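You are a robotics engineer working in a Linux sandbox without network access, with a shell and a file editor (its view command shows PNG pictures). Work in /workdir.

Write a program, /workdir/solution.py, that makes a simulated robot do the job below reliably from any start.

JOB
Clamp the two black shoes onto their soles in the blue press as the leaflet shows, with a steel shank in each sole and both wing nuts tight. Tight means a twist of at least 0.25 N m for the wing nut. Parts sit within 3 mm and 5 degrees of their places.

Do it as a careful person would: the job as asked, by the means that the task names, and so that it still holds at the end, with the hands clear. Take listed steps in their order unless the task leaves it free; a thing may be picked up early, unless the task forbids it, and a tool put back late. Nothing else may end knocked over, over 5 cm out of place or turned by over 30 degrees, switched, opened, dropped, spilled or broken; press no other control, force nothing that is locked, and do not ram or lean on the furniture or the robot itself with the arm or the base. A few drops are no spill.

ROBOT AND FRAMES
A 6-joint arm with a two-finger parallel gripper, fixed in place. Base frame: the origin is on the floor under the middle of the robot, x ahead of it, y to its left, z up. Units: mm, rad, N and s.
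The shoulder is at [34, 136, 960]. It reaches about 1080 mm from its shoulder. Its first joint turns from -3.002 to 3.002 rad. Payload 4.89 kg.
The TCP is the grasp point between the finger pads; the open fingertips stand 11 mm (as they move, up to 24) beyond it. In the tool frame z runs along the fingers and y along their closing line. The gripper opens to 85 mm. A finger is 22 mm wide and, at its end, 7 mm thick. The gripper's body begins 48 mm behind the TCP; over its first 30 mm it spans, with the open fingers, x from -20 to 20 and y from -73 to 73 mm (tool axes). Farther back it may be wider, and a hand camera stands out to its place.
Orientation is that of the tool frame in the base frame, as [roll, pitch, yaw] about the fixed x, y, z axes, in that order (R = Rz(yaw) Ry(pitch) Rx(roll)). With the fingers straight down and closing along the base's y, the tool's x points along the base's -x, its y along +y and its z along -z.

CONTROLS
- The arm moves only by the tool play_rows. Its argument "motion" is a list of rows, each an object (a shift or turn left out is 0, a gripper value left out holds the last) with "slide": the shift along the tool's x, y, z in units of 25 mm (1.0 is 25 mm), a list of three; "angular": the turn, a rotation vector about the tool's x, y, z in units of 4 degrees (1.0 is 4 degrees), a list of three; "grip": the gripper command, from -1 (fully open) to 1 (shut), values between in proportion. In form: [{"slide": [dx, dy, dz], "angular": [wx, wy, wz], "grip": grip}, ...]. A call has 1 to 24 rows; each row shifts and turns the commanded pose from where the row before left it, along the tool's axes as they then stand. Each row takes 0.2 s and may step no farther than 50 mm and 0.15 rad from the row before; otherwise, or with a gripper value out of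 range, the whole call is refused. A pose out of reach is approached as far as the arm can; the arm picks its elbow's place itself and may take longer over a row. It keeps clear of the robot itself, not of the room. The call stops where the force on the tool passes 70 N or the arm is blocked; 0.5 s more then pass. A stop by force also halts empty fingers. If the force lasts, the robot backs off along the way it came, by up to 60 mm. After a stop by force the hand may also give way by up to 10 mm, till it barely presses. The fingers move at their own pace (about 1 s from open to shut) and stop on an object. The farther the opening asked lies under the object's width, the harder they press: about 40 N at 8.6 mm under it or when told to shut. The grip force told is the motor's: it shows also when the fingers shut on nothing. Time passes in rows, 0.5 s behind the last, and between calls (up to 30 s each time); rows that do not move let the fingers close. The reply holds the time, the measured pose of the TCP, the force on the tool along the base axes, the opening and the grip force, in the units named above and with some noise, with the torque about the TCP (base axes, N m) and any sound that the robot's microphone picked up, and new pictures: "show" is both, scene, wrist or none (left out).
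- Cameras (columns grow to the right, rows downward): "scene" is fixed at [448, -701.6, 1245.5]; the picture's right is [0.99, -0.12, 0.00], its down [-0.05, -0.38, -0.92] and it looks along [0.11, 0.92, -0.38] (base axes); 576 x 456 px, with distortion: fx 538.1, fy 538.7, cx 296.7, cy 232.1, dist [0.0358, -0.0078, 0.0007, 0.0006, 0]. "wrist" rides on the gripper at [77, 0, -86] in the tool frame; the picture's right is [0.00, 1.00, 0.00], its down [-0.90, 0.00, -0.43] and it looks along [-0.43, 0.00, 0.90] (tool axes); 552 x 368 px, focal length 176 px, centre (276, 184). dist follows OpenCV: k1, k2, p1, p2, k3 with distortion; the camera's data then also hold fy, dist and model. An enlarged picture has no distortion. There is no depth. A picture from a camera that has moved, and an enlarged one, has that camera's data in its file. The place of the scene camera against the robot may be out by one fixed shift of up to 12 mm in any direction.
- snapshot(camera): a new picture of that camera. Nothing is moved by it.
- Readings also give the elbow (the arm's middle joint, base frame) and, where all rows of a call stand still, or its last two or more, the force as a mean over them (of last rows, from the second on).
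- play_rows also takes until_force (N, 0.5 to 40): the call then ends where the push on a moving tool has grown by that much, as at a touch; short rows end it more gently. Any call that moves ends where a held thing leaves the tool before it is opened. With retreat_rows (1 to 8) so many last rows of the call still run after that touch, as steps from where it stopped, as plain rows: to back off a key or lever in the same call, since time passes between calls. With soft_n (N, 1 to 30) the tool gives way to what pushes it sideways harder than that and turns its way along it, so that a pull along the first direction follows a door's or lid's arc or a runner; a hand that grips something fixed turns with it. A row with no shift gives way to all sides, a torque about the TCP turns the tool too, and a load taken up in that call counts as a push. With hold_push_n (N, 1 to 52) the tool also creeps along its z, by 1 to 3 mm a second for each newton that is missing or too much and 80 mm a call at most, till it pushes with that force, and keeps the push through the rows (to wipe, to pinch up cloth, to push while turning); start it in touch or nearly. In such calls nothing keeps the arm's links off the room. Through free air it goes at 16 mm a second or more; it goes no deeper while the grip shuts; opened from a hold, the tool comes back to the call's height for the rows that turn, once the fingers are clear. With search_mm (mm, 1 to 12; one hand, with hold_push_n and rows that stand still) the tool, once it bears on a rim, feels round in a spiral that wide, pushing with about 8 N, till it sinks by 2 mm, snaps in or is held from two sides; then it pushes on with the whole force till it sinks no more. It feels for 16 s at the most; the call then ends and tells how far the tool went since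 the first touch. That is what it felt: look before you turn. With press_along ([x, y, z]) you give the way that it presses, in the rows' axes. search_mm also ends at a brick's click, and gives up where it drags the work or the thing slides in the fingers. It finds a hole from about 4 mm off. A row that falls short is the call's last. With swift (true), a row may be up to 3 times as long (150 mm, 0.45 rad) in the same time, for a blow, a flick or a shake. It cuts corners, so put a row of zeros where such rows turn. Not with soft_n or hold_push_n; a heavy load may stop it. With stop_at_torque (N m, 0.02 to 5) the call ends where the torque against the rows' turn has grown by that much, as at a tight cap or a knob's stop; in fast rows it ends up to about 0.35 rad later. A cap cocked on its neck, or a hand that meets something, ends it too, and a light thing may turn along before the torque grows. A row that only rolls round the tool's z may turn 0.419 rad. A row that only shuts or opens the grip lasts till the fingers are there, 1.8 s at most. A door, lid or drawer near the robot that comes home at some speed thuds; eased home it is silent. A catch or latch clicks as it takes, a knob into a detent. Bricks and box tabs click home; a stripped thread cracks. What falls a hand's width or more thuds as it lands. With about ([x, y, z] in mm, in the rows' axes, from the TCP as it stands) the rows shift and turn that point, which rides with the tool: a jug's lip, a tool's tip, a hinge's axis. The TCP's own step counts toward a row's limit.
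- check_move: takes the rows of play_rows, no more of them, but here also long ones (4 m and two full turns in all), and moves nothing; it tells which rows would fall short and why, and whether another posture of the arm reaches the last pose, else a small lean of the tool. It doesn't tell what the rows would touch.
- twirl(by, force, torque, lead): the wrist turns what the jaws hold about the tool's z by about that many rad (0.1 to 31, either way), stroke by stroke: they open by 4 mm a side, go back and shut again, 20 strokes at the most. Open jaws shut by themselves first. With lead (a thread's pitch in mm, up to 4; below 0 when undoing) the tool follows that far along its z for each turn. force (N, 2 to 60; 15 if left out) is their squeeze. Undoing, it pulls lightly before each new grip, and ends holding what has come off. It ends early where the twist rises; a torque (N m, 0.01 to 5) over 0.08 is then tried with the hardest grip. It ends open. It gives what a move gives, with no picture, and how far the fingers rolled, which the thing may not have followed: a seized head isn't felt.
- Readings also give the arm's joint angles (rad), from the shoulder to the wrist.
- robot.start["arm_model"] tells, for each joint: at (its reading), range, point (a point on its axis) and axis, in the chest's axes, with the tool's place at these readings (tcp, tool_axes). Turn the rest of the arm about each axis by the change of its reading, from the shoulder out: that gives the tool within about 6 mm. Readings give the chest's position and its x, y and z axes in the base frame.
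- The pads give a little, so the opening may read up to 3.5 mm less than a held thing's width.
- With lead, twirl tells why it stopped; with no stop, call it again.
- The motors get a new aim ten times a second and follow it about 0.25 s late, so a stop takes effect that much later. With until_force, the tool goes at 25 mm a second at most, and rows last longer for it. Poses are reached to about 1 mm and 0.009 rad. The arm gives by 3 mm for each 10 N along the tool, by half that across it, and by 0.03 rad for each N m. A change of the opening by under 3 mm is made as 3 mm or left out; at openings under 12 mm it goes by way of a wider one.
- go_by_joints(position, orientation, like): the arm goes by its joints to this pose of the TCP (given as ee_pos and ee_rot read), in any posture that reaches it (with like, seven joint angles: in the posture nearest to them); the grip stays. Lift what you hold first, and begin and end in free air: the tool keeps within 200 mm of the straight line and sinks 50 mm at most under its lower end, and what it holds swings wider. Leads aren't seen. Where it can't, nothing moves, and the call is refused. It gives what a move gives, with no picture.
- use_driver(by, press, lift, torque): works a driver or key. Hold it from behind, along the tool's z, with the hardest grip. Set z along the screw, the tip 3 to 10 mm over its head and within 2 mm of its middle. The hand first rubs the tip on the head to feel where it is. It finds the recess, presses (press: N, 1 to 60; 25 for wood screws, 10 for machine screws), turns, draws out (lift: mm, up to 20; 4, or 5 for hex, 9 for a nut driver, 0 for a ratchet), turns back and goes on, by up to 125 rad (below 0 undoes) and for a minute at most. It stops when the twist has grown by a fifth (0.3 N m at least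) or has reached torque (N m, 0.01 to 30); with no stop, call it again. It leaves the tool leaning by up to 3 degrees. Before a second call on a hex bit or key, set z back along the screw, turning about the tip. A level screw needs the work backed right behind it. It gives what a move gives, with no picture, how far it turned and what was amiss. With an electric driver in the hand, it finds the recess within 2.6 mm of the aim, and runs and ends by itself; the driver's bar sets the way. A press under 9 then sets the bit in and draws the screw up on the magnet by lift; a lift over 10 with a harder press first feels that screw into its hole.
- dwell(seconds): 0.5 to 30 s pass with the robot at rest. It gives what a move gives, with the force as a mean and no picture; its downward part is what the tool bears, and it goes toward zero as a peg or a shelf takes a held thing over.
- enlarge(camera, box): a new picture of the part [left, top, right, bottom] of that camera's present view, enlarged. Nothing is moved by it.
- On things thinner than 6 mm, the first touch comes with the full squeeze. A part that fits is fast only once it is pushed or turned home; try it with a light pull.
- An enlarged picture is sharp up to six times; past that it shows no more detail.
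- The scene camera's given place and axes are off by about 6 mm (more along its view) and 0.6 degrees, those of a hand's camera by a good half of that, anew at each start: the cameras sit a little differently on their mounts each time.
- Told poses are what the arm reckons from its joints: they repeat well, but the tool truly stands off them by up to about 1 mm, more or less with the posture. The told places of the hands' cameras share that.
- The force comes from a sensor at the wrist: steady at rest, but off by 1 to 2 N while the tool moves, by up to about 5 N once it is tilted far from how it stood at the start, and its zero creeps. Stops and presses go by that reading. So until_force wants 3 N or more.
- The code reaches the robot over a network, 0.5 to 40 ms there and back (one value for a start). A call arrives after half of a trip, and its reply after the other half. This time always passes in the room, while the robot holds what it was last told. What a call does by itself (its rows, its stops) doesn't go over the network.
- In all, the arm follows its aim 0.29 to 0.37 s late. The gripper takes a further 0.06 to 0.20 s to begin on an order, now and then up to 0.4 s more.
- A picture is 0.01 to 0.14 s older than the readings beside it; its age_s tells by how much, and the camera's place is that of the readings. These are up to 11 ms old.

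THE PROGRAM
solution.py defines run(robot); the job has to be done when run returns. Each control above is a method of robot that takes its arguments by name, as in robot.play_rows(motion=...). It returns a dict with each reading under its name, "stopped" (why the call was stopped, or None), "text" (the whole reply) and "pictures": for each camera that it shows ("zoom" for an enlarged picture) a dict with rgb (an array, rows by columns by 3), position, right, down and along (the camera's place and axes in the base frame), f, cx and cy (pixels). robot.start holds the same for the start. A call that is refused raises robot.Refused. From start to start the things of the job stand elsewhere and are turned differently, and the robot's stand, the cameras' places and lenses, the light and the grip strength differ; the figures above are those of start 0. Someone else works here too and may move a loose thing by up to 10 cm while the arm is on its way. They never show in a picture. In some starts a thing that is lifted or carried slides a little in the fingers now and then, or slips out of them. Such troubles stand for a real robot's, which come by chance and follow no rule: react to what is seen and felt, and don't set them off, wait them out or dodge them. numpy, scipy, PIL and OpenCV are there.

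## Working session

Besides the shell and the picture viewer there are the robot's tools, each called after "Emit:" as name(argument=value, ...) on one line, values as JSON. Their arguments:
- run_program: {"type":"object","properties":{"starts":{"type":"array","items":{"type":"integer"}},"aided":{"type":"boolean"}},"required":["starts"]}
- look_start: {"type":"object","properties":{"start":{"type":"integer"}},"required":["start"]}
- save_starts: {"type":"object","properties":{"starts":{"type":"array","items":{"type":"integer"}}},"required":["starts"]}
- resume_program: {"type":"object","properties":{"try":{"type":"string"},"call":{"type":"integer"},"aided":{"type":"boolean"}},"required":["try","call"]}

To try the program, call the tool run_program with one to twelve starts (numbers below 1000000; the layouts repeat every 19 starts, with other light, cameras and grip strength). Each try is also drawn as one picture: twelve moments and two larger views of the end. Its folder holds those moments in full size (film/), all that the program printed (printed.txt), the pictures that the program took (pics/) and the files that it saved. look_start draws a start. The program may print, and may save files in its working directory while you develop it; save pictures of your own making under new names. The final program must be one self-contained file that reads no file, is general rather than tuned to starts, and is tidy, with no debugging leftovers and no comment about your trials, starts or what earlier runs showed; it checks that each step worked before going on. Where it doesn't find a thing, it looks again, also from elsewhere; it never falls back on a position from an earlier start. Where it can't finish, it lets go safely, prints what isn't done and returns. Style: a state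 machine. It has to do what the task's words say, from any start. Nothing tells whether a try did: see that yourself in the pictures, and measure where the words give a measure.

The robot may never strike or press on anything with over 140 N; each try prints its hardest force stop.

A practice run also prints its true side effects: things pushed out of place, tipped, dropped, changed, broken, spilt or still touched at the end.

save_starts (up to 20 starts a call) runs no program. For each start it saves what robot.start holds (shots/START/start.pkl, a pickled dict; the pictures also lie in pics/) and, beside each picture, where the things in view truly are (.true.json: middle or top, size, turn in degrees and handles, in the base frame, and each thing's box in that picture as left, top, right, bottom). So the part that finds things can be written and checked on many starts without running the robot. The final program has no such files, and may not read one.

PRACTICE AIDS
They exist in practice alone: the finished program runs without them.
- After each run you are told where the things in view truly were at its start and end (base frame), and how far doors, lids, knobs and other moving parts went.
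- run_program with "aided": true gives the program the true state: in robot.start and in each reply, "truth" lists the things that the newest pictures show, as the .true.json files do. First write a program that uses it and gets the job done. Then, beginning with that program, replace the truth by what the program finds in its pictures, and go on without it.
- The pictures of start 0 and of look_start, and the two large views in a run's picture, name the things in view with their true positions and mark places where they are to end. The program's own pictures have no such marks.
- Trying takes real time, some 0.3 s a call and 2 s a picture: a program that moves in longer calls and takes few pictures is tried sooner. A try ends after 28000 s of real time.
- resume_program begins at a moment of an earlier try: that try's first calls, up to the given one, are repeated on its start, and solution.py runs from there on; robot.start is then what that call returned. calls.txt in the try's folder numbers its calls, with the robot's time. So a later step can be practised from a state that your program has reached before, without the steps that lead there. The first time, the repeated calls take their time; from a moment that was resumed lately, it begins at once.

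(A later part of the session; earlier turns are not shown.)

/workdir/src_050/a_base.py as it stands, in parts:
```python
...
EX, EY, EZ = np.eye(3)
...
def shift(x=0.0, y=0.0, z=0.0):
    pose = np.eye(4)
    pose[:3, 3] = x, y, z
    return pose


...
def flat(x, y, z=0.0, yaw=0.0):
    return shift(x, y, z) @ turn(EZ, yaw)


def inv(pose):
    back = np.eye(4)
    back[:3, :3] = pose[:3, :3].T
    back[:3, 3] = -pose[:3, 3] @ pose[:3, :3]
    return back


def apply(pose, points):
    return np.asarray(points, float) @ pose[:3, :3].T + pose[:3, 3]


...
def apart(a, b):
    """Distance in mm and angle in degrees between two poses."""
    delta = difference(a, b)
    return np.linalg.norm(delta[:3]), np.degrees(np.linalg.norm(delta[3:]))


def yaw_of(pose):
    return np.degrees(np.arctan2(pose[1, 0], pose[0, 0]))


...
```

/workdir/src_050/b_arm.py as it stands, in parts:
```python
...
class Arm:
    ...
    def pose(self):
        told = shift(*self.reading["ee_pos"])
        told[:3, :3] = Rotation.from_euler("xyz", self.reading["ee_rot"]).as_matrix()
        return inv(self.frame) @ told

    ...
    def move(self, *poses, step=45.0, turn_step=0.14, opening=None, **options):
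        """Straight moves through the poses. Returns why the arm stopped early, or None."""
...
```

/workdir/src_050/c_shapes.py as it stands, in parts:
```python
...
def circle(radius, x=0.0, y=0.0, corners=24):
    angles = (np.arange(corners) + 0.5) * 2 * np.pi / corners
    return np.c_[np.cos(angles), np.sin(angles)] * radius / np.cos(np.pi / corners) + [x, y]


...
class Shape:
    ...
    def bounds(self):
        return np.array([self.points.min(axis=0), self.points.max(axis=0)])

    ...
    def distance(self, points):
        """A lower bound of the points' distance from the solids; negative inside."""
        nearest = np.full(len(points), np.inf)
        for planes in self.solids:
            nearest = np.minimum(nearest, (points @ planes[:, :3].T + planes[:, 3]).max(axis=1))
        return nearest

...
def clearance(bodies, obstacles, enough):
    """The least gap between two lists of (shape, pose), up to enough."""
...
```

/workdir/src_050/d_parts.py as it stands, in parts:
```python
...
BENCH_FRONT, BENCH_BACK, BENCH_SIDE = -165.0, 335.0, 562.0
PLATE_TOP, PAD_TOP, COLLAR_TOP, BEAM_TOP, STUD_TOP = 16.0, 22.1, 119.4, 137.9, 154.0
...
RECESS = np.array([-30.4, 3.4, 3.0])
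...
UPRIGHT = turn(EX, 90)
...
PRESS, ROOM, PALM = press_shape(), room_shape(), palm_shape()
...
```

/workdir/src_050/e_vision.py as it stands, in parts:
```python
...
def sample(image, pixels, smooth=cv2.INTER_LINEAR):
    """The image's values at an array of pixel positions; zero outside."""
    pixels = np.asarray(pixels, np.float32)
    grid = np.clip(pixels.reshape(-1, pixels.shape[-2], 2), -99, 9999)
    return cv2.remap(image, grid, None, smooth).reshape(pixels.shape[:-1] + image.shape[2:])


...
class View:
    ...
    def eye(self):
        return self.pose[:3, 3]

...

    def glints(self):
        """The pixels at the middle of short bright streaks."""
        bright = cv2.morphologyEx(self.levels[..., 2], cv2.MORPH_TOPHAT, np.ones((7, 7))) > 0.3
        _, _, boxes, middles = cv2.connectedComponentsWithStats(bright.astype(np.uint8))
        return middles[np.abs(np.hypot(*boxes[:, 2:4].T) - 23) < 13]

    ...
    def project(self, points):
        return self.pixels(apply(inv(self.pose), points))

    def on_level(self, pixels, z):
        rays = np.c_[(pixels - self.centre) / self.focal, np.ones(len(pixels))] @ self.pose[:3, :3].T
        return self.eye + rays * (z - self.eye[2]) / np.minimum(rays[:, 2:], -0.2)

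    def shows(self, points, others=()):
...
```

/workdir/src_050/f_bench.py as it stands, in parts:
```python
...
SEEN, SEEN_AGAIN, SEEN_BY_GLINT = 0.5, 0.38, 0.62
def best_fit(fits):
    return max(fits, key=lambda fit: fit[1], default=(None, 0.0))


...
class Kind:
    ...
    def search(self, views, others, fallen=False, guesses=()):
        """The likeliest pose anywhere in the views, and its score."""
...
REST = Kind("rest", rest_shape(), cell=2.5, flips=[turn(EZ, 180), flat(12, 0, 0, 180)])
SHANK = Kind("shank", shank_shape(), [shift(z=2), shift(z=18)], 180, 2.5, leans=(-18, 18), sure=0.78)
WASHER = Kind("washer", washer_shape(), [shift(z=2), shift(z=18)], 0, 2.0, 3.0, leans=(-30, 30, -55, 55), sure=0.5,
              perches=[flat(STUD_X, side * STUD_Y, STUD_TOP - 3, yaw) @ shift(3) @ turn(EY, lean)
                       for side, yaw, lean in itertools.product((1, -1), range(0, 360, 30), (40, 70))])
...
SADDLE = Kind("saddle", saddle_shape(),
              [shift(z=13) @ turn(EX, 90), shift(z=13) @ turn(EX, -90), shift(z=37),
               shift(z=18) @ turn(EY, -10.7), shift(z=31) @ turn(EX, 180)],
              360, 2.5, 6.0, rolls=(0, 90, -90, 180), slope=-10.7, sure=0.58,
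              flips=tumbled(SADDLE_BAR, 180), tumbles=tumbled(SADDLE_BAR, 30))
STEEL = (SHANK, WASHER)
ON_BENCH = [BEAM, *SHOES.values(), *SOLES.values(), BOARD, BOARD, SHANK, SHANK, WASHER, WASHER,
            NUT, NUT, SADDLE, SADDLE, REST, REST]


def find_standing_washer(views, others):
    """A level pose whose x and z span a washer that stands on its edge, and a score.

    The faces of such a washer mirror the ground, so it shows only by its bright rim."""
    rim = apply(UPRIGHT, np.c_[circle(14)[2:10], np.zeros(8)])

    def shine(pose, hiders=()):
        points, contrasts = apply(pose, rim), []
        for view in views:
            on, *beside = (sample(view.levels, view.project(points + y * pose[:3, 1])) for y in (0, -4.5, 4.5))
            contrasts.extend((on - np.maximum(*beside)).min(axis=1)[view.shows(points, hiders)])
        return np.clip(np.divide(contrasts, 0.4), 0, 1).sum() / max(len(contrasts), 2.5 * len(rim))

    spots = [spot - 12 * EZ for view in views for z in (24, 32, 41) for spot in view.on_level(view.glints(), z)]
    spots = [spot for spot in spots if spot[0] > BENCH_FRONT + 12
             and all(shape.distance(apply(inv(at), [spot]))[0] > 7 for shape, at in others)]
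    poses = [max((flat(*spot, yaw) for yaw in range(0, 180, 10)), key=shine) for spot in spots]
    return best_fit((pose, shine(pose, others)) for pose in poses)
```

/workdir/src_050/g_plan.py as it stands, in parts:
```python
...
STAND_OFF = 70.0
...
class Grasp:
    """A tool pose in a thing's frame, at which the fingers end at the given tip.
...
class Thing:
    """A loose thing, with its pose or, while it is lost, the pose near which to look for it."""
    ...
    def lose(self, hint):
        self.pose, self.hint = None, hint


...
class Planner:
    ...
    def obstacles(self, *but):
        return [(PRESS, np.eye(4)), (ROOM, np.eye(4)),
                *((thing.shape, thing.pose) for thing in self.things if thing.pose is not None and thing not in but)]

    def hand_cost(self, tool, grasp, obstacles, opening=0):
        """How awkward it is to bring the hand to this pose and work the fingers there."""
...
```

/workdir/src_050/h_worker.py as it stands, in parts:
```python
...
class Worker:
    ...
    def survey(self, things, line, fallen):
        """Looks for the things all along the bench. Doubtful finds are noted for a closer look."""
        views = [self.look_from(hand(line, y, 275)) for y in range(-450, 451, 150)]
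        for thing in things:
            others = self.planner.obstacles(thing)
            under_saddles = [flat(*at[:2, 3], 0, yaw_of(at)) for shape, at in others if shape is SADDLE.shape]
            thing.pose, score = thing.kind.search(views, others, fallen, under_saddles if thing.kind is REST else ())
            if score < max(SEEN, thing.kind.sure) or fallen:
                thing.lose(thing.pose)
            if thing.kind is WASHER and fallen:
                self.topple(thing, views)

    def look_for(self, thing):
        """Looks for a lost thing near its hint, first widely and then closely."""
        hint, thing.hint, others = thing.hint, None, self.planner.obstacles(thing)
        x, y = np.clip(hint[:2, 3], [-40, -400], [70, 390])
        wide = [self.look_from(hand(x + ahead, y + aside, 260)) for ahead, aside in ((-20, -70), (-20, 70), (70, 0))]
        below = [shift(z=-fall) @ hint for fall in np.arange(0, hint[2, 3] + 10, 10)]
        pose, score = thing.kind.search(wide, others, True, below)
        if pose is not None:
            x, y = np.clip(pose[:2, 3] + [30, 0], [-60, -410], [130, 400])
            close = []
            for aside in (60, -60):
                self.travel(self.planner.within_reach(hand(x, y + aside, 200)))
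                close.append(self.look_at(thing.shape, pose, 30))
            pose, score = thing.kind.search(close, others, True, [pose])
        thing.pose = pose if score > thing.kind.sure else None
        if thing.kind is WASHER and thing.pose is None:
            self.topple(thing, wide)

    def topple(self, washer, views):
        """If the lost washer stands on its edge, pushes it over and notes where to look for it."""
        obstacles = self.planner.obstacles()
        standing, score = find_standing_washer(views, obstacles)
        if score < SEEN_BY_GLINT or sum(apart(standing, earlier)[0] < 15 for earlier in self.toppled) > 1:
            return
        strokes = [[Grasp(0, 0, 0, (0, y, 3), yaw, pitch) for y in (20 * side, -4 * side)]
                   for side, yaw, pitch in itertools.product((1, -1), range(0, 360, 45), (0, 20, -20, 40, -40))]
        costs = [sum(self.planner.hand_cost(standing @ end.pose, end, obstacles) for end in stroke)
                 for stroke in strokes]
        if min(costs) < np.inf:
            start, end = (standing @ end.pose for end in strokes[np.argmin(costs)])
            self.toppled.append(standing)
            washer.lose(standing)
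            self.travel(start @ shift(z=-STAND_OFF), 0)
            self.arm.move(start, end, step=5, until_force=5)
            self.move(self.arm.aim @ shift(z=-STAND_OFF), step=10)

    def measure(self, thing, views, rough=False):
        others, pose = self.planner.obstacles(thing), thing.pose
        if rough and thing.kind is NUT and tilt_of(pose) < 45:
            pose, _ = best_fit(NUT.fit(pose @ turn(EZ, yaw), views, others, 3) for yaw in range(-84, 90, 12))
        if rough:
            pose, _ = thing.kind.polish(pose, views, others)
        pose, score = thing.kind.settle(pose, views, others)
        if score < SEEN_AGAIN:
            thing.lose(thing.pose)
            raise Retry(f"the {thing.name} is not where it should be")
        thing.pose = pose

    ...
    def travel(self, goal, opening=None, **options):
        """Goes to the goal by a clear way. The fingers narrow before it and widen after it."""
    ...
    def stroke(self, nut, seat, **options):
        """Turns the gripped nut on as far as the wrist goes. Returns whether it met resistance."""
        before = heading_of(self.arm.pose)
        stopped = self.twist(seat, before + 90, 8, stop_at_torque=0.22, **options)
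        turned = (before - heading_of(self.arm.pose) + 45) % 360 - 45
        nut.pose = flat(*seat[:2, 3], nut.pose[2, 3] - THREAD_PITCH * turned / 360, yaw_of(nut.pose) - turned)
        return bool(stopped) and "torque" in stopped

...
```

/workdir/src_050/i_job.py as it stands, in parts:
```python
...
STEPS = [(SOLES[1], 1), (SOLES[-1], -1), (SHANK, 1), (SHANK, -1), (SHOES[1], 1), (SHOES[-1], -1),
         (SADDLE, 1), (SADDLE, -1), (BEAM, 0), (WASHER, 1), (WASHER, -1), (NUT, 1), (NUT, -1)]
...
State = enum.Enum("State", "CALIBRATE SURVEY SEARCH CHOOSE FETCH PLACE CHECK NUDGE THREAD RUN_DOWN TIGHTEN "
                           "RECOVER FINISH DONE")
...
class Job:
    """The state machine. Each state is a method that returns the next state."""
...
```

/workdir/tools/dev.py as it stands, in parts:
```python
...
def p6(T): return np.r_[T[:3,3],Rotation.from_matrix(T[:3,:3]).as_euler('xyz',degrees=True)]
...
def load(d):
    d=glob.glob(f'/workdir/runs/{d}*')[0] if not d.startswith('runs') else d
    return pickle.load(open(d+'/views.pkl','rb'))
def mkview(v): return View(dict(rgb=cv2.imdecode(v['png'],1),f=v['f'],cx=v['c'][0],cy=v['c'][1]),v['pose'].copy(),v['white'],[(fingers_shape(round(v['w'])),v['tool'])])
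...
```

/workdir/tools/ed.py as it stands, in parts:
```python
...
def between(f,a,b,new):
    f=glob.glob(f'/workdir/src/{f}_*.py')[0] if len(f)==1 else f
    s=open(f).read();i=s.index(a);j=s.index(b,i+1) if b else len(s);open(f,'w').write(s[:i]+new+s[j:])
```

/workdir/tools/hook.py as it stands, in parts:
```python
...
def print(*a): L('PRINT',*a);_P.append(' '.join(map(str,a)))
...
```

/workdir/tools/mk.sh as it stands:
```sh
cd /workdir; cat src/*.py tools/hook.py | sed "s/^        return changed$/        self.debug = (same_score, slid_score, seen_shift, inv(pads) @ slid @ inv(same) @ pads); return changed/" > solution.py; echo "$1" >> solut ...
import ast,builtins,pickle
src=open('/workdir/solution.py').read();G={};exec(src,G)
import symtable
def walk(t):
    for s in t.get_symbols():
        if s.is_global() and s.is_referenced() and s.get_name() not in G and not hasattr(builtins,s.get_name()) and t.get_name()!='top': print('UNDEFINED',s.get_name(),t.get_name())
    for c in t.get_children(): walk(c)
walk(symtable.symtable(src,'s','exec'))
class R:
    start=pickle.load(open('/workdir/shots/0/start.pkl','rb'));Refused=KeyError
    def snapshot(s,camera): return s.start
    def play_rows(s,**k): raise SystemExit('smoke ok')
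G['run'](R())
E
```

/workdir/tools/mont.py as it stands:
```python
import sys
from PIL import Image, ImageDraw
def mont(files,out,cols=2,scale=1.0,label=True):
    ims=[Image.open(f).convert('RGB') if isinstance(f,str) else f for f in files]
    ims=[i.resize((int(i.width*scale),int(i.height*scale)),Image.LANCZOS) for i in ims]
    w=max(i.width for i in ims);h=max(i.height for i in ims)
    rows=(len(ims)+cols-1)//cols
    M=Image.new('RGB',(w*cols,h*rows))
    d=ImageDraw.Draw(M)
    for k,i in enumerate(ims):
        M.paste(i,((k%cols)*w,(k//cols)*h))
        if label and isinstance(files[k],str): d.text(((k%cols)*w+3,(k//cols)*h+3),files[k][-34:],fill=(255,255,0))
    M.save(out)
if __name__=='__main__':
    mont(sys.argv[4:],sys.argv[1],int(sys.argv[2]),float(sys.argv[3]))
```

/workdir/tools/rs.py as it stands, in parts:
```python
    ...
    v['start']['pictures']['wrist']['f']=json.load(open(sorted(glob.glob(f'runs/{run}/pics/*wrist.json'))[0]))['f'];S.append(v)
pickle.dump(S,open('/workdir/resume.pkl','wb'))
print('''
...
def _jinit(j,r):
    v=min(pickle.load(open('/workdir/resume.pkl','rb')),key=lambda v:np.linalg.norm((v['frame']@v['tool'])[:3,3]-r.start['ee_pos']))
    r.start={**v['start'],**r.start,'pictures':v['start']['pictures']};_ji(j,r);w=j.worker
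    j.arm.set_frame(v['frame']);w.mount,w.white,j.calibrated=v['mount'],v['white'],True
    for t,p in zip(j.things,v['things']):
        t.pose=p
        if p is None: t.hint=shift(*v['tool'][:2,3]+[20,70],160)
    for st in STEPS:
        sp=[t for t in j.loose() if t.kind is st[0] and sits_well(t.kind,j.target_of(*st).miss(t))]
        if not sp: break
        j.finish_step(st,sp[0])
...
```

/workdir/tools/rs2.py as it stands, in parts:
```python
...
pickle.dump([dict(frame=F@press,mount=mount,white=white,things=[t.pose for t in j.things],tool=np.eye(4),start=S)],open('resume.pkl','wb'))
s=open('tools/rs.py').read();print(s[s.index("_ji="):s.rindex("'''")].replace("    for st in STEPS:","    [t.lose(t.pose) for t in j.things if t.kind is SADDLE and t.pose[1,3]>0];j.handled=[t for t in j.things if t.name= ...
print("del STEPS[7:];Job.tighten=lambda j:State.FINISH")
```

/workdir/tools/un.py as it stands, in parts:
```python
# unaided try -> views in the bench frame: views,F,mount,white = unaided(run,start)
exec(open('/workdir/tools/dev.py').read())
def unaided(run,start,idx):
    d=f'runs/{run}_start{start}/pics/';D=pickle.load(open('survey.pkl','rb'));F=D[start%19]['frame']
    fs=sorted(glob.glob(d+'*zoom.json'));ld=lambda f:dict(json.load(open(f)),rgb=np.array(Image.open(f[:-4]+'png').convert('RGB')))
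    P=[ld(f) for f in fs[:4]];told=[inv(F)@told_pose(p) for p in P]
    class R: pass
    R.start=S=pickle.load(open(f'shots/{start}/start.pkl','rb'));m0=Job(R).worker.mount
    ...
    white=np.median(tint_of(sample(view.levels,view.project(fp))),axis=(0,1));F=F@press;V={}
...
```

View /workdir/v/a.png

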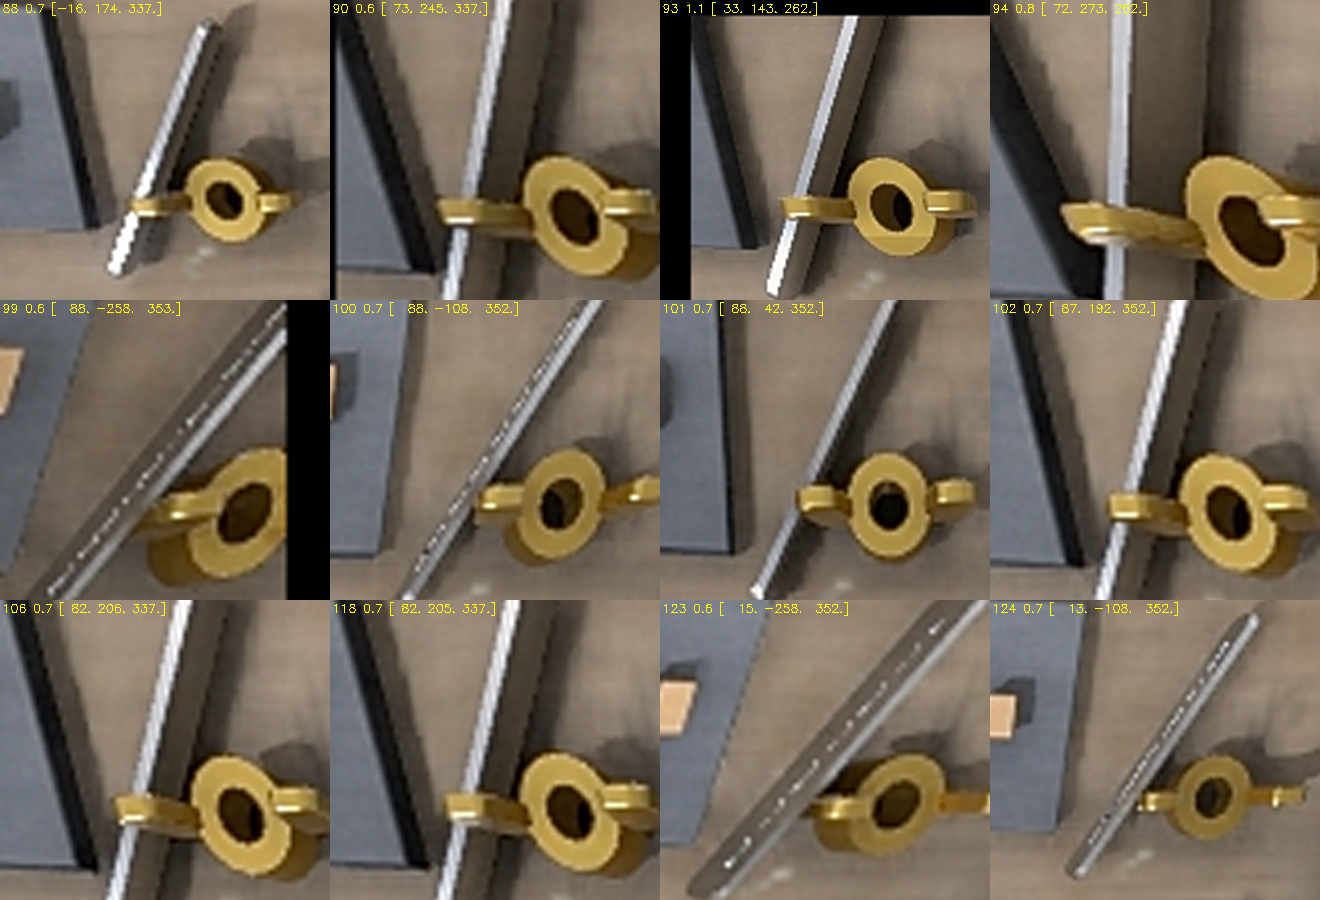

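```bash
cd /workdir && export OMP_NUM_THREADS=1 && cat tools/ed.py && python3 - <<'E'
import re
def sub(f,a,b):
    s=open(f).read();assert s.count(a)==1,(f,a,s.count(a));open(f,'w').write(s.replace(a,b))
sub('src/e_vision.py','''    def glints(self):
        """The pixels at the middle of short bright streaks."""''','''    def glints(self, shortest, longest):
        """The pixels at the middle of bright streaks that are so many pixels long."""''')
sub('src/e_vision.py','''        return middles[np.abs(np.hypot(*boxes[:, 2:4].T) - 23) < 13]''','''        lengths = np.hypot(*boxes[:, 2:4].T)
        return middles[(shortest < lengths) & (lengths < longest)]''')
s=open('src/f_bench.py').read()
s=s[:s.index('def find_standing_washer')]+'''def find_standing(kind, views, others):
    """A level pose whose x and z span a washer or shank that stands on its edge, and a score.

    The faces of such a part mirror the ground, so it shows only by its bright rim."""
    length, height = kind.shape.bounds[1, :2]
    outline = circle(14)[2:10] if kind is WASHER else np.linspace([-34, height], [34, height], 16)
    rim = apply(UPRIGHT, np.c_[outline, np.zeros(len(outline))])
    rise = rim[:, 2].mean()

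    def shine(pose, hiders=()):
        points, contrasts = apply(pose, rim), []
        for view in views:
            on, *beside = (sample(view.levels, view.project(points + y * pose[:3, 1])) for y in (0, -4.5, 4.5))
            contrasts.extend((on - np.maximum(*beside)).min(axis=1)[view.shows(points, hiders)])
        return np.clip(np.divide(contrasts, 0.4), 0, 1).sum() / max(len(contrasts), 2.5 * len(rim))

    spots = [spot - rise * EZ for view in views for ground in (0, 8, 17)
             for spot in view.on_level(view.glints(0.7 * length, 2.6 * length), ground + 2 * rise)]
    spots = [spot for spot in spots if spot[0] > BENCH_FRONT + 12
             and all(shape.distance(apply(inv(at), [spot]))[0] > height / 2 for shape, at in others)]
    poses = [max((flat(*spot, yaw) for yaw in np.arange(0, 180, 140 / length)), key=shine) for spot in spots]
    poses = [max((pose @ shift(x) for x in np.linspace(-1, 1, 9) * (length - height) / 2), key=shine) for pose in poses]
    return best_fit((pose, shine(pose, others)) for pose in poses)
'''
open('src/f_bench.py','w').write(s)
E
cat > /tmp/a.py <<'E'
exec(open('/workdir/tools/un.py').read())
V,F,mount,white,S=unaided('050',409,[*range(4,11),*range(88,135)])
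print(WASHER.shape.bounds,circle(14)[2:10,1].mean())
things=[Thing(k) for k in ON_BENCH];ob=lambda t:[(PRESS,np.eye(4)),(ROOM,np.eye(4))]+[(o.shape,o.pose) for o in things if o.pose is not None and o is not t]
views=[V[i] for i in range(4,11)]
for t in things:
    t.pose,s=t.kind.search(views,ob(t),False,[flat(*at[:2,3],0,yaw_of(at)) for sh,at in ob(t) if sh is SADDLE.shape] if t.kind is REST else ());print(t.name,p6(t.pose),round(s,2))
pickle.dump([t.pose for t in things],open('v/poses409.pkl','wb'))
for i in range(88,135): print(i,V[i].eye.round(),V[i].size,round(V[i].focal),end=' | ')
E
python3 /tmp/a.py
```

```text
import glob
def sub(f,a,b,n=1):
    f=glob.glob(f'/workdir/src/{f}_*.py')[0] if len(f)==1 else f
    s=open(f).read();assert a in s,(f,a);open(f,'w').write(s.replace(a,b,n))
def between(f,a,b,new):
    f=glob.glob(f'/workdir/src/{f}_*.py')[0] if len(f)==1 else f
    s=open(f).read();i=s.index(a);j=s.index(b,i+1) if b else len(s);open(f,'w').write(s[:i]+new+s[j:])
[[-14. -14.   0.]
 [ 14.  14.   2.]] 11.711228252329311
beam [ -5.67 175.67   9.74   0.62   0.12   0.03] 0.83
shoe [ 64.77 367.14   0.77   0.65   0.28   3.04] 0.81
shoe [  82.75 -364.03    0.04   -0.02    0.14   -0.19] 0.8
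sole [ 64.69 257.82   0.84  -0.48  -0.23  -0.04] 0.8
sole [  63.81 -257.92    0.6     1.08   -0.44   -0.21] 0.84
board [-118.24 -330.9     0.83    1.45    0.62  -92.53] 0.74
board [-100.18  324.49    0.55    2.17   -0.36  -89.77] 0.73
shank [-115.45 -264.49   18.82   -0.05   -0.     87.6 ] 0.94
shank [-99.42 390.49  19.33   0.36   0.18  90.04] 0.93
washer [-99.48 306.65  19.99  -0.07  -0.01   0.  ] 0.94
washer [-119.13 -348.4    19.34   -0.03   -0.43    0.  ] 0.91
wing nut [ -94.32 -179.79    0.41    0.05   -0.09   91.62] 0.79
wing nut [ 25.62 266.44   6.64  -6.89 -11.38 116.77] 0.77
saddle [ 48.22 496.85  12.74  89.51  -0.28 172.06] 0.79
saddle [  82.89 -476.83   15.37   83.31   -0.56  -75.63] 0.78
rest [  25.57 -448.68    0.19    0.24    0.07    0.  ] 0.85
rest [ 26.27 447.54   2.19   0.28  -0.05  -0.02] 0.83
88 [-123.  -21.  344.] [552 368] 270 | 89 [-124.  119.  344.] [552 368] 270 | 90 [-33.  49. 343.] [552 368] 270 | 91 [-74. 109. 283.] [552 368] 660 | 92 [-73. -11. 284.] [552 368] 660 | 93 [-74. -53. 268.] [552 368] 342 | 94 [-35.  77. 268.] [552 368] 293 | 95 [-35.  77. 268.] [552 368] 302 | 96 [-34. -85. 269.] [552 368] 293 | 97 [-103.   48.  268.] [552 368] 704 | 98 [-64. -81. 269.] [552 368] 647 | 99 [ -19. -453.  359.] [552 368] 270 | 100 [ -18. -303.  359.] [552 368] 270 | 101 [ -19. -154.  358.] [552 368] 270 | 102 [-19.  -4. 358.] [552 368] 270 | 103 [-20. 146. 359.] [552 368] 270 | 104 [-20. 296. 358.] [552 368] 270 | 105 [-19. 446. 359.] [552 368] 270 | 106 [-24.  10. 343.] [552 368] 270 | 107 [-24. 150. 344.] [552 368] 270 | 108 [ 66.  81. 344.] [552 368] 270 | 109 [ 56. 136. 283.] [552 368] 704 | 110 [ 56.  16. 283.] [552 368] 704 | 111 [  52. -453.  359.] [552 368] 270 | 112 [  52. -303.  358.] [552 368] 270 | 113 [  52. -153.  358.] [552 368] 270 | 114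 [ 51.  -3. 359.] [552 368] 270 | 115 [ 51. 147. 358.] [552 368] 270 | 116 [ 51. 297. 358.] [552 368] 270 | 117 [ 24. 432. 359.] [552 368] 270 | 118 [-24.   9. 344.] [552 368] 270 | 119 [-24. 149. 344.] [552 368] 270 | 120 [ 66.  79. 343.] [552 368] 270 | 121 [ 57. 132. 284.] [552 368] 704 | 122 [ 57.  12. 284.] [552 368] 704 | 123 [ -91. -454.  358.] [552 368] 270 | 124 [ -93. -303.  358.] [552 368] 270 | 125 [ -94. -154.  358.] [552 368] 270 | 126 [-94.  -4. 358.] [552 368] 270 | 127 [-94. 146. 358.] [552 368] 270 | 128 [-95. 296. 359.] [552 368] 270 | 129 [-95. 446. 358.] [552 368] 270 | 130 [-24. -67. 345.] [552 368] 270 | 131 [-24.  73. 344.] [552 368] 270 | 132 [ 66.   4. 344.] [552 368] 270 | 133 [-87. -39. 283.] [552 368] 674 | 134 [ -87. -160.  284.] [552 368] 667 | 
```

```bash
cd /workdir && export OMP_NUM_THREADS=1 && cat > /tmp/a.py <<'E'
exec(open('/workdir/tools/un.py').read())
V,F,mount,white,S=unaided('050',409,[*range(4,11),*range(88,135)])
P=pickle.load(open('v/poses409.pkl','rb'));P[3]=shift(0,50,PAD_TOP);P[4]=shift(0,-50,PAD_TOP);P[7]=P[3]@shift(*RECESS);P[8]=None;P[12]=None
ob=[(PRESS,np.eye(4)),(ROOM,np.eye(4))]+[(k.shape,p) for k,p in zip(ON_BENCH,P) if p is not None]
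for idx in (range(4,11),range(88,91),range(99,106),range(106,109),range(111,118),range(123,130),range(130,133)):
  for kind in STEEL:
    t=time.time();p,s=find_standing(kind,[V[i] for i in idx],ob);print(idx,kind.name,None if p is None else p6(p),round(s,2),round(time.time()-t,1))
E
python3 /tmp/a.py; sed -n 80,120p tools/dev.py; grep -l "TOPPLE\|topple" runs/*/log.txt | head
```

```text
range(4, 11) shank [ 20.99 270.53  23.38   0.     0.   116.97] 0.22 2.8
range(4, 11) washer [ 30.89 253.59  19.71   0.     0.   100.  ] 0.5 7.1
range(88, 91) shank [-106.43 -194.72    6.38    0.      0.    146.21] 0.65 0.6
range(88, 91) washer [108.45 184.36  28.71   0.     0.    50.  ] 0.28 1.3
range(99, 106) shank [-105.13 -196.05    6.38    0.      0.    146.21] 0.57 3.1
range(99, 106) washer [108.2  478.36  28.71   0.     0.    90.  ] 0.47 3.3
range(106, 109) shank [ -99.51 -186.29   23.38    0.      0.    146.21] 0.33 0.2
range(106, 109) washer [111.74 475.64  19.71   0.     0.    80.  ] 0.3 0.8
range(111, 118) shank [-84.68 458.82   6.38   0.     0.   179.11] 0.07 0.6
range(111, 118) washer [113.92 478.06  28.71   0.     0.    90.  ] 0.33 2.3
range(123, 130) shank [-105.32 -195.76    6.38    0.      0.    146.21] 0.36 1.6
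range(123, 130) washer [108.23 483.52  19.71   0.     0.    90.  ] 0.43 4.3
range(130, 133) shank [-112.23 -190.59    6.38    0.      0.    149.87] 0.38 0.6
range(130, 133) washer [ -78.77 -197.8    28.71    0.      0.    150.  ] 0.32 0.8
def planner_at(run,vi):
    V,F=load(run);v=V[vi];d=glob.glob(f'/workdir/runs/{run}*')[0]
    class R: start=pickle.load(open(f'/workdir/shots/{int(d.split("start")[1])%19}/start.pkl','rb'))
    j=Job(R);a=j.arm;a.frame=v['frame'];a.aim=v['tool'];T=a.frame@a.aim
    a.reading=dict(R.start,ee_pos=T[:3,3],ee_rot=Rotation.from_matrix(T[:3,:3]).as_euler('xyz'),width=v['w'])
    q=a.kinematics.solve(T)
    if q is not None: a.reading['joint angles']=q
    for t,p in zip(j.things,v['things']): t.pose=p
    j.worker.mount=v['mount']
    return j
```

```bash
cd /workdir && export OMP_NUM_THREADS=1 && cmp solution.py tools/final_050.py && echo solution_is_v2; diff -r src src_050 | head -70
cat > /tmp/a.py <<'E'
exec(open('/workdir/tools/un.py').read())
V,F,mount,white,S=unaided('050',409,[*range(88,135)])
rim=apply(UPRIGHT,np.c_[np.linspace([-34,6.38],[34,6.38],16),np.zeros(16)])
def con(pose,view):
    pts=apply(pose,rim);on,*b=(sample(view.levels,view.project(pts+y*pose[:3,1])) for y in(0,-4.5,4.5));return (on-np.maximum(*b)).min(axis=1)[view.shows(pts)]
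vs=[i for i in V if len(con(flat(-106,-195,6.4,146),V[i]))>8]
f=lambda p:np.mean(np.clip(np.concatenate([con(p,V[i]) for i in vs])/.4,0,1))
best=max((flat(-106,-195.5,6.4+z,146+a)@shift(0,y) for z in(-2,-1,0,1,2) for a in np.arange(-3,3.1,.75) for y in np.arange(-2,2.1,.5)),key=f);print(p6(best),f(best))
for i in vs: print(i,con(best,V[i]))
E
python3 /tmp/a.py
```

```text
solution_is_v2
diff -r src/e_vision.py src_050/e_vision.py
95,96c95,96
<     def glints(self, shortest, longest):
<         """The pixels at the middle of bright streaks that are so many pixels long."""
---
>     def glints(self):
>         """The pixels at the middle of short bright streaks."""
99,100c99
<         lengths = np.hypot(*boxes[:, 2:4].T)
<         return middles[(shortest < lengths) & (lengths < longest)]
---
>         return middles[np.abs(np.hypot(*boxes[:, 2:4].T) - 23) < 13]
diff -r src/f_bench.py src_050/f_bench.py
148,149c148,149
< def find_standing(kind, views, others):
<     """A level pose whose x and z span a washer or shank that stands on its edge, and a score.
---
> def find_standing_washer(views, others):
>     """A level pose whose x and z span a washer that stands on its edge, and a score.
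151,155c151,152
<     The faces of such a part mirror the ground, so it shows only by its bright rim."""
<     length, height = kind.shape.bounds[1, :2]
<     outline = circle(14)[2:10] if kind is WASHER else np.linspace([-34, height], [34, height], 16)
<     rim = apply(UPRIGHT, np.c_[outline, np.zeros(len(outline))])
<     rise = rim[:, 2].mean()
---
>     The faces of such a washer mirror the ground, so it shows only by its bright rim."""
>     rim = apply(UPRIGHT, np.c_[circle(14)[2:10], np.zeros(8)])
164,165c161
<     spots = [spot - rise * EZ for view in views for ground in (0, 8, 17)
<              for spot in view.on_level(view.glints(0.7 * length, 2.6 * length), ground + 2 * rise)]
---
>     spots = [spot - 12 * EZ for view in views for z in (24, 32, 41) for spot in view.on_level(view.glints(), z)]
167,169c163,164
<              and all(shape.distance(apply(inv(at), [spot]))[0] > height / 2 for shape, at in others)]
<     poses = [max((flat(*spot, yaw) for yaw in np.arange(0, 180, 140 / length)), key=shine) for spot in spots]
<     poses = [max((pose @ shift(x) for x in np.linspace(-1, 1, 9) * (length - height) / 2), key=shine) for pose in poses]
---
>              and all(shape.distance(apply(inv(at), [spot]))[0] > 7 for shape, at in others)]
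>     poses = [max((flat(*spot, yaw) for yaw in range(0, 180, 10)), key=shine) for spot in spots]
[-106.   -195.5     6.4     0.      0.    146.75] 0.61784935
88 [0.49 0.6  0.84 1.13 0.13 0.54 0.52 0.44 0.29 0.2  0.21 0.17 0.19 0.21 0.23 0.29]
90 [0.54 0.84 0.67 0.72 0.83 0.07 0.14 0.2  0.24 0.28 0.26 0.29 0.33 0.4  0.45 0.49]
93 [0.68 0.86 1.25 1.19 0.42 0.3  0.18 0.18 0.22 0.34 0.3  0.28 0.32 0.38]
94 [ 0.37  0.56  0.47  0.46 -0.1   0.21  0.69  0.24  0.2   0.2   0.18  0.23  0.26  0.34]
99 [0.05 0.15 0.28 0.27 0.11 0.04 0.1  0.48 0.39 0.63 0.52 0.65]
100 [ 0.06  0.06  0.06  0.06 -0.15 -0.58 -0.29  0.03  0.2   0.13  0.12  0.27  0.25  0.36  0.34  0.22]
101 [ 0.38  0.31  0.34  0.16 -0.01 -0.26 -0.01  0.13  0.16  0.19  0.22  0.18  0.16  0.17  0.24  0.06]
102 [ 0.48  0.94  0.89  0.91  0.32 -0.05  0.2   0.26  0.32  0.38  0.35  0.37  0.4   0.47  0.52  0.49]
106 [ 0.54  0.89  0.79  0.82  0.76 -0.06  0.19  0.27  0.3   0.31  0.32  0.36  0.39  0.48  0.54  0.46]
118 [ 0.55  0.9   0.82  0.91  0.73 -0.07  0.26  0.26  0.29  0.36  0.33  0.35  0.4   0.52  0.55  0.53]
123 [-0.14 -0.2  -0.09  0.01 -0.05 -0.29  0.05  0.22  0.23  0.12  0.13  0.03 -0.01  0.05  0.01  0.13]
124 [ 0.02  0.15  0.14  0.15  0.09 -0.36 -0.05 -0.02  0.05  0.1   0.16  0.15  0.22  0.32  0.23  0.26]
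125 [ 0.47  0.57  0.51  0.39  0.19 -0.11  0.08  0.11  0.04 -0.02 -0.04 -0.01  0.01  0.06  0.15  0.14]
126 [0.55 0.72 1.22 1.31 0.3  0.41 0.32 0.24 0.2  0.16 0.15 0.21 0.26 0.27 0.26 0.35]
130 [ 0.54  0.65  1.09  0.47  0.02 -0.04  0.16  0.31  0.38  0.35  0.34  0.39  0.36  0.48  0.54  0.39]
```

```bash
cd /workdir && export OMP_NUM_THREADS=1 && python3 - <<'E'
exec(open('tools/ed.py').read())
sub('f','''    outline = circle(14)[2:10] if kind is WASHER else np.linspace([-34, height], [34, height], 16)
    rim = apply(UPRIGHT, np.c_[outline, np.zeros(len(outline))])
    rise = rim[:, 2].mean()
''','''    outline, contrast = RIMS[kind]
    rim = apply(UPRIGHT, np.c_[outline, np.zeros(len(outline))])
    rise = round(rim[:, 2].mean())
''')
sub('f','np.divide(contrasts, 0.4)','np.divide(contrasts, contrast)')
sub('f','''STEEL = (SHANK, WASHER)
''','''STEEL = (SHANK, WASHER)
# The upper rim of a steel part that stands on its edge, and by how much it outshines what lies beside it.
RIMS = {WASHER: (circle(14)[2:10], 0.4), SHANK: (np.linspace([-34, 6.4], [34, 6.4], 16), 0.15)}
''')
E
cat > /tmp/a.py <<'E'
exec(open('/workdir/tools/un.py').read())
V,F,mount,white,S=unaided('050',409,[*range(4,11),*range(88,135)])
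P=pickle.load(open('v/poses409.pkl','rb'));P[3]=shift(0,50,PAD_TOP);P[4]=shift(0,-50,PAD_TOP);P[7]=P[3]@shift(*RECESS);P[8]=None;P[12]=None
ob=[(PRESS,np.eye(4)),(ROOM,np.eye(4))]+[(k.shape,p) for k,p in zip(ON_BENCH,P) if p is not None]
for idx in (range(4,11),range(88,91),range(99,106),range(106,109),range(111,118),range(123,130),range(130,133)):
    t=time.time();p,s=find_standing(SHANK,[V[i] for i in idx],ob);print(idx,None if p is None else p6(p),round(s,2),round(time.time()-t,1))
E
python3 /tmp/a.py
cat > /tmp/b.py <<'E'
# false positives: groups of wide views in the aided logs
exec(open('/workdir/tools/dev.py').read())
import random
ds=sorted(d[:-10] for d in glob.glob('runs/0[34]*/views.pkl'));random.Random(1).shuffle(ds);k=int(sys.argv[1]);t0=time.time()
for d in ds[k::3]:
    if time.time()-t0>200: break
    try: V,_=load(d)
    except Exception: continue
    groups=[list(g) for wide,g in itertools.groupby(range(len(V)),key=lambda i:V[i]['tool'][2,3]>250 and V[i]['f']<300 and V[i]['w']>80) if wide]
    for g in groups[:4]:
        if len(g)<3 or g[-1]+1>=len(V): continue
        g=g[:7];th=V[g[-1]+1]['things']
        if len(th)!=len(ON_BENCH): continue
        ob=[(PRESS,np.eye(4)),(ROOM,np.eye(4))]+[(k_.shape,p) for k_,p in zip(ON_BENCH,th) if p is not None and k_ is not SHANK]
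        p,s=find_standing(SHANK,[mkview(V[i]) for i in g],ob);print(round(s,2),d,g[0],len(g),None if p is None else p6(p).round(),flush=True)
E
nproc; for k in 0 1 2; do python3 /tmp/b.py $k > /tmp/fp$k.txt 2>&1 & done; wait; cat /tmp/fp?.txt | wc -l; cat /tmp/fp?.txt | sort -r | head -14
```

```text
range(4, 11) [ 21.32 270.57  23.     0.     0.   113.32] 0.3 2.8
range(88, 91) [-106.38 -195.13    6.      0.      0.    146.21] 0.85 0.7
range(99, 106) [-103.17 -197.36    6.      0.      0.    146.21] 0.79 3.0
range(106, 109) [-104.52 -196.9     6.      0.      0.    146.21] 0.38 0.2
range(111, 118) [-94.12 458.44  14.     0.     0.    73.11] 0.07 0.6
range(123, 130) [-106.96 -195.04    6.      0.      0.    146.21] 0.59 1.5
range(130, 133) [-112.45 -191.18    6.      0.      0.    149.87] 0.47 0.5
1
162
0.62 runs/040_start269 71 3 [123. 314.  14.   0.   0. 168.]
0.55 runs/039_start257 102 3 [ 29. 105.  23.   0.   0.   4.]
0.48 runs/047_start315 76 3 [ 92. 342.  23.   0.   0.  99.]
0.47 runs/039_start256 43 3 [ 47. 107.  23.   0.   0. 179.]
0.42 runs/047_start321 0 7 [ -47. -250.   14.    0.    0.   88.]
0.39 runs/039_start255 0 7 [ -48. -242.   14.    0.    0.   88.]
0.39 runs/033_start233 0 7 [ 39. 395.  23.   0.   0.   7.]
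0.38 runs/046_start309 0 3 [235. 219.  23.   0.   0.   0.]
0.38 runs/040_start263 0 7 [ 70. 403.  23.   0.   0.   7.]
0.38 runs/039_start257 0 7 [ 25. 396.  23.   0.   0.   7.]
0.38 runs/034_start240 0 7 [ 35. 398.  14.   0.   0.   7.]
0.37 runs/031_start225 25 7 [-70. 351.  23.   0.   0.  91.]
0.36 runs/040_start269 10 3 [ 64. 264.  23.   0.   0. 150.]
0.36 runs/040_start266 0 7 [ -47. -258.   14.    0.    0.   88.]
```

```bash
cd /workdir && export OMP_NUM_THREADS=1 && python3 - <<'E'
exec(open('tools/ed.py').read())
sub('h','''            if thing.kind is WASHER and fallen:''','''            if thing.kind in STEEL and fallen:''')
sub('h','''        if thing.kind is WASHER and thing.pose is None:''','''        if thing.kind in STEEL and thing.pose is None:''')
between('h','    def topple(','    def measure(','''    def topple(self, thing, views):
        """If the lost steel part stands on its edge, pushes it over to a free side and notes where to look for it."""
        obstacles, (length, height, _) = self.planner.obstacles(), thing.shape.bounds[1]
        standing, score = find_standing(thing.kind, views, obstacles)
        if score < SEEN_BY_GLINT or sum(apart(standing, earlier)[0] < 15 for earlier in self.toppled) > 1:
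            return
        strokes = []
        for side, x in itertools.product((1, -1), np.unique(np.round((length - height) * np.array([-0.8, 0, 0.8])))):
            propped = clearance([(thing.shape, standing @ shift(y=-side * height))], obstacles, 1) < 0
            for yaw, pitch in itertools.product(range(0, 360, 45), (0, 20, -20, 40, -40)):
                ends = [Grasp(0, 0, 0, (x, side * y, height / 5), yaw, pitch) for y in (20, -4)]
                cost = sum(self.planner.hand_cost(standing @ end.pose, end, obstacles) for end in ends)
                strokes.append((cost + 30 * propped + abs(x) / 10, ends))
        cost, ends = min(strokes, key=lambda stroke: stroke[0])
        if cost < np.inf:
            start, end = (standing @ end.pose for end in ends)
            self.toppled.append(standing)
            thing.lose(standing)
            self.travel(start @ shift(z=-STAND_OFF), 0)
            self.arm.move(start, end, step=5, until_force=5)
            self.move(self.arm.aim @ shift(z=-STAND_OFF), step=10)

''')
E
cat > tools/rs3.py <<'E'
# resume state for the unaided try 050_start409 (right shank just lost)
exec(open('/workdir/tools/un.py').read())
V,F,mount,white,S=unaided('050',409,[])
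P=pickle.load(open('v/poses409.pkl','rb'));P[3]=shift(0,50,PAD_TOP);P[4]=shift(0,-50,PAD_TOP);P[7]=P[3]@shift(*RECESS);P[8]=None;P[12]=None
pickle.dump([dict(frame=F,mount=mount,white=white,things=P,tool=shift(20,-20),start=S)],open('resume.pkl','wb'))
s=open('tools/rs.py').read();print(s[s.index("_ji="):s.rindex("'''")].replace("    for st in STEPS:","    j.things[12].hint=None;j.handled=[j.things[4]]\n    for st in STEPS:"))
print("del STEPS[4:];Job.tighten=lambda j:State.FINISH")
E
python3 tools/rs3.py > /tmp/rs.txt; bash tools/mk.sh "$(cat /tmp/rs.txt)"; grep enlarge runs/050_start409/calls.txt | sed -n 88,90p; awk 'length>120' src/*.py
```

```text
UNDEFINED _rng _hover
UNDEFINED _rng _travel
UNDEFINED _rng call
303 512.2 s enlarge
312 529.4 s enlarge
315 532.6 s enlargesmoke ok
```

Emit:
resume_program(try="050_start409", call=310, aided=true)

```text
start 409: the program ran to its end; ended at 994 s after 251 calls; force stops 0; side effects: none; picture: runs/052_start409/film.png
truly, at the start (base frame, mm): left gum cup sole middle [341.0, 687.0, 746.0], turned 45.0 degrees; left black shoe without sole middle [264.0, 764.0, 777.0], turned 48.0 degrees; press saddle middle [160.0, 846.0, 752.0], turned -143.0 degrees; steel shank middle [130.0, 666.0, 759.0], turned -45.0 degrees; press washer middle [190.0, 606.0, 759.0], turned -45.0 degrees; right gum cup sole middle [705.0, 323.0, 746.0], turned 45.0 degrees; right black shoe without sole middle [793.0, 262.0, 777.0], turned 45.0 degrees; press saddle middle [873.0, 182.0, 756.0], turned -31.0 degrees; steel shank middle [583.0, 192.0, 759.0], turned -47.0 degrees; press washer middle [640.0, 130.0, 759.0], turned -47.0 degrees; press beam middle [349.0, 580.0, 749.0], turned 45.0 degrees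; wing nut middle [309.0, 664.0, 757.0], turned -18.0 degrees; wing nut middle [538.0, 267.0, 751.0], turned -43.0 degrees; left hardware board middle [177.0, 619.0, 752.0], turned -45.0 degrees
truly, at the end (base frame, mm): left gum cup sole middle [443.0, 495.0, 768.0], turned 45.0 degrees; left black shoe without sole middle [264.0, 764.0, 777.0], turned 48.0 degrees; press saddle middle [160.0, 846.0, 752.0], turned -143.0 degrees; steel shank middle [419.0, 476.0, 767.0], turned -135.0 degrees; press washer middle [190.0, 606.0, 759.0], turned -45.0 degrees; right gum cup sole middle [512.0, 426.0, 768.0], turned 45.0 degrees; right black shoe without sole middle [793.0, 262.0, 777.0], turned 45.0 degrees; press saddle middle [873.0, 182.0, 756.0], turned -31.0 degrees; steel shank middle [493.0, 401.0, 767.0], turned -134.0 degrees; press washer middle [640.0, 130.0, 759.0], turned -47.0 degrees; press beam middle [349.0, 580.0, 749.0], turned 45.0 degrees; wing nut middle [81.0, 713.0, 751.0], turned -135.0 degrees; wing nut middle [620.0, 292.0, 751.0], turned 45.0 degrees; leaflet middle [638.0, 620.0, 873.0], turned -45.0 degrees; left hardware board middle [177.0, 619.0, 752.0], turned -45.0 degrees
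truly, parts that move: far heel flap of the upper turns from 110 (shut) to 0 (open) degrees: -0 at the start, -0 to -0 on the way, -0 at the end; heel end flap of the upper turns from 110 (shut) to 0 (open) degrees: -0 at the start, -0 to -0 on the way, -0 at the end
4 Not done: the left wing nut is not tight; the right wing nut is not tight
```

```bash
cd /workdir; grep -E "==|PRINT|SOUGHT|NEWPOS|TAKE|until_force" runs/052_start409/log.txt | cut -c1-190 | head -80
```

```text
  0 == SEARCH cpu 0 
 15 SOUGHT shank [ 40  50 160] true ([-31, 52, 27], 0) NOT FOUND
 15 == CHECK cpu 9 
 21 == CHOOSE cpu 9 
 21 == SURVEY cpu 9 
 45   NEWPOS steel shank [-105.8 -195.1    1.3] -41 0
 45    play {'until_force': 5} -124.3 -179.3 31.4 -0.0 0.1 -33.9 w 0.0 ff 34.9 F [-0.5  0.9 -0.4] M [-0.14, -0.08, 0.02] 
 46 == SEARCH cpu 70 
 62 SOUGHT shank [-105 -197    6] true ([-106, -195, 1], 0) found 3 | err [-0.4 -0.1 -0.3] 0.6 
 77 SOUGHT wing nut [-102  459    1] true ([-101, 459, 11], 0) found 1 | err [-1.3  0.2  0.5] 0.4 
 77 == CHECK cpu 101 
 77 == CHOOSE cpu 101 
 77 == FETCH cpu 106 
 77 TAKE wing nut -94.3 -179.8 0.4 0.0 -0.1 91.6 tool -94.3 -179.8 25.8 -0.1 0.1 -110.9 w 18.7 cpu 106
 82    play {'until_force': 10} -94.0 -178.1 50.9 -0.0 0.2 -106.0 w 30.8 ff 0.1 F [-0.4  2.4 -0.2] M [-0.36, -0.06, 0.03] 
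 85    play {'until_force': 6} -94.1 -178.2 26.2 -0.1 0.2 -106.0 w 30.8 ff 0.3 F [-0.8  1.5  3. ] M [-0.18, -0.02, 0.03] 
 88   NEWPOS steel shank [-100.9 -197.2    1.3] -41 0
 91 == PLACE cpu 107 -20.0 -220.0 0.0 0.0 0.0 180.0 tool -20.0 -220.0 25.4 -0.0 -0.0 -22.5
 93    play {'until_force': 7} -19.5 -220.1 27.1 -0.0 -0.1 -22.6 w 18.8 ff 42.9 F [-1.9  2.6  5.5] M [-0.28, -0.03, 0.02] 
 96 == CHECK cpu 107 
102 == CHOOSE cpu 108 
102 == FETCH cpu 108 
102 TAKE shank -106.2 -195.2 -0.2 -2.9 0.2 139.5 tool -126.1 -179.9 25.2 2.9 -0.2 -40.5 w 12.6 cpu 108
105 PRINT FETCH: the shank lies otherwise than expected
105 == RECOVER cpu 109 
107 == SEARCH cpu 109 
107 == CHECK cpu 109 
113 == CHOOSE cpu 109 
113 == FETCH cpu 110 
113 TAKE shank -101.0 -197.2 0.3 -0.0 -0.0 139.2 tool -123.0 -178.3 25.8 0.0 0.0 -40.8 w 12.6 cpu 110
118    play {'until_force': 10} -122.4 -177.3 49.6 0.0 -0.0 -40.8 w 24.8 ff 0.0 F [-0.6  1.4 -0.4] M [-0.21, -0.1, 0.03] 
121    play {'until_force': 6} -122.1 -177.5 23.9 0.0 -0.0 -40.8 w 24.8 ff 0.0 F [-0.6  2.   2.3] M [-0.25, -0.03, 0.04] 
127 == PLACE cpu 110 -30.9 -53.2 25.1 0.0 0.0 -179.3 tool -59.9 -53.5 50.6 0.0 -0.0 0.7
129 PRINT PLACE: the shank has slipped out of the fingers
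129 == RECOVER cpu 110 
132 == SEARCH cpu 110 
148 SOUGHT shank [-31 -53  78] true ([-32, -62, 30], 0) found 1 | err [-0.1  0.4  0.2] -0.3 
148 == CHECK cpu 117 
165 == CHOOSE cpu 119 
165 == CHOOSE cpu 119 
165 == CHOOSE cpu 119 
165 == FETCH cpu 134 
165 TAKE shank -32.0 -62.0 28.9 0.0 0.0 10.6 tool -9.3 -57.7 56.4 0.0 22.0 10.6 w 12.760003796769695 cpu 134
170    play {'until_force': 10} 0.2 -56.3 79.1 0.1 21.8 10.8 w 20.9 ff 0.0 F [-0.  -0.1 -0.8] M [0.0, 0.06, 0.04] 
173    play {'until_force': 6} -9.8 -56.9 55.5 -2.8 21.9 9.4 w 20.9 ff 0.0 F [-0.4 -0.8 -0.4] M [0.08, -0.01, 0.02] 
179 == PLACE cpu 135 -80.0 -180.0 0.0 0.0 0.0 180.0 tool -103.2 -180.0 27.5 -0.0 22.0 180.0
182    play {'until_force': 7} -103.5 -180.1 27.7 0.2 22.1 -180.0 w 12.5 ff 42.9 F [-1.2  4.   3.3] M [-0.5, -0.08, -0.16] 
185 == CHECK cpu 136 
192 == CHOOSE cpu 136 
192 == FETCH cpu 137 
192 TAKE shank -80.8 -179.5 -0.1 -0.0 -0.0 -179.1 tool -109.8 -179.9 25.4 0.0 0.0 0.9 w 12.6 cpu 137
197    play {'until_force': 10} -109.9 -180.0 49.9 -0.1 0.2 0.9 w 24.4 ff 0.1 F [-0.9  0.8 -0.1] M [-0.14, -0.14, 0.04] 
200    play {'until_force': 6} -110.0 -180.2 23.9 -0.1 0.1 0.9 w 24.8 ff 0.1 F [-1.6  1.8  2.6] M [-0.25, -0.12, 0.04] 
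206 == PLACE cpu 138 -31.1 -53.3 25.1 0.0 0.0 -179.4 tool -60.1 -53.7 50.6 0.0 -0.0 0.6
210    play {'until_force': 10} -60.4 -53.8 59.0 0.3 0.1 0.4 w 12.5 ff 42.6 F [-0.7  1.7  0.1] M [-0.28, -0.1, 0.04] 
218    play {'until_force': 7} -60.5 -53.9 55.3 0.3 0.2 0.6 w 12.5 ff 42.8 F [-0.6  2.  -0.4] M [-0.33, -0.06, 0.03] 
221 == CHECK cpu 138 
227 == CHOOSE cpu 138 
227 == FETCH cpu 139 
227 TAKE shank -31.8 -52.8 27.1 -1.4 -1.8 -179.2 tool -60.0 -53.8 53.5 1.4 1.8 0.8 w 12.6 cpu 139
232    play {'until_force': 10} -59.7 -53.5 73.9 0.3 0.2 0.6 w 24.8 ff 0.0 F [-0.4  2.2  0.3] M [-0.35, -0.05, 0.04] 
235    play {'until_force': 6} -58.8 -52.8 52.5 -0.3 1.3 1.0 w 24.8 ff 0.1 F [-0.8  1.3  0.6] M [-0.21, -0.1, 0.04] stopped in row 10: dF as much as was asked; the commanded pose now lies on
239 PRINT FETCH: the fingers missed the shank
239 == RECOVER cpu 140 
242 == SEARCH cpu 140 
242 == CHECK cpu 140 
248 == CHOOSE cpu 140 
248 == CHOOSE cpu 140 
248 == FINISH cpu 140 
251 PRINT Not done: the left wing nut is not tight; the right wing nut is not tight
```

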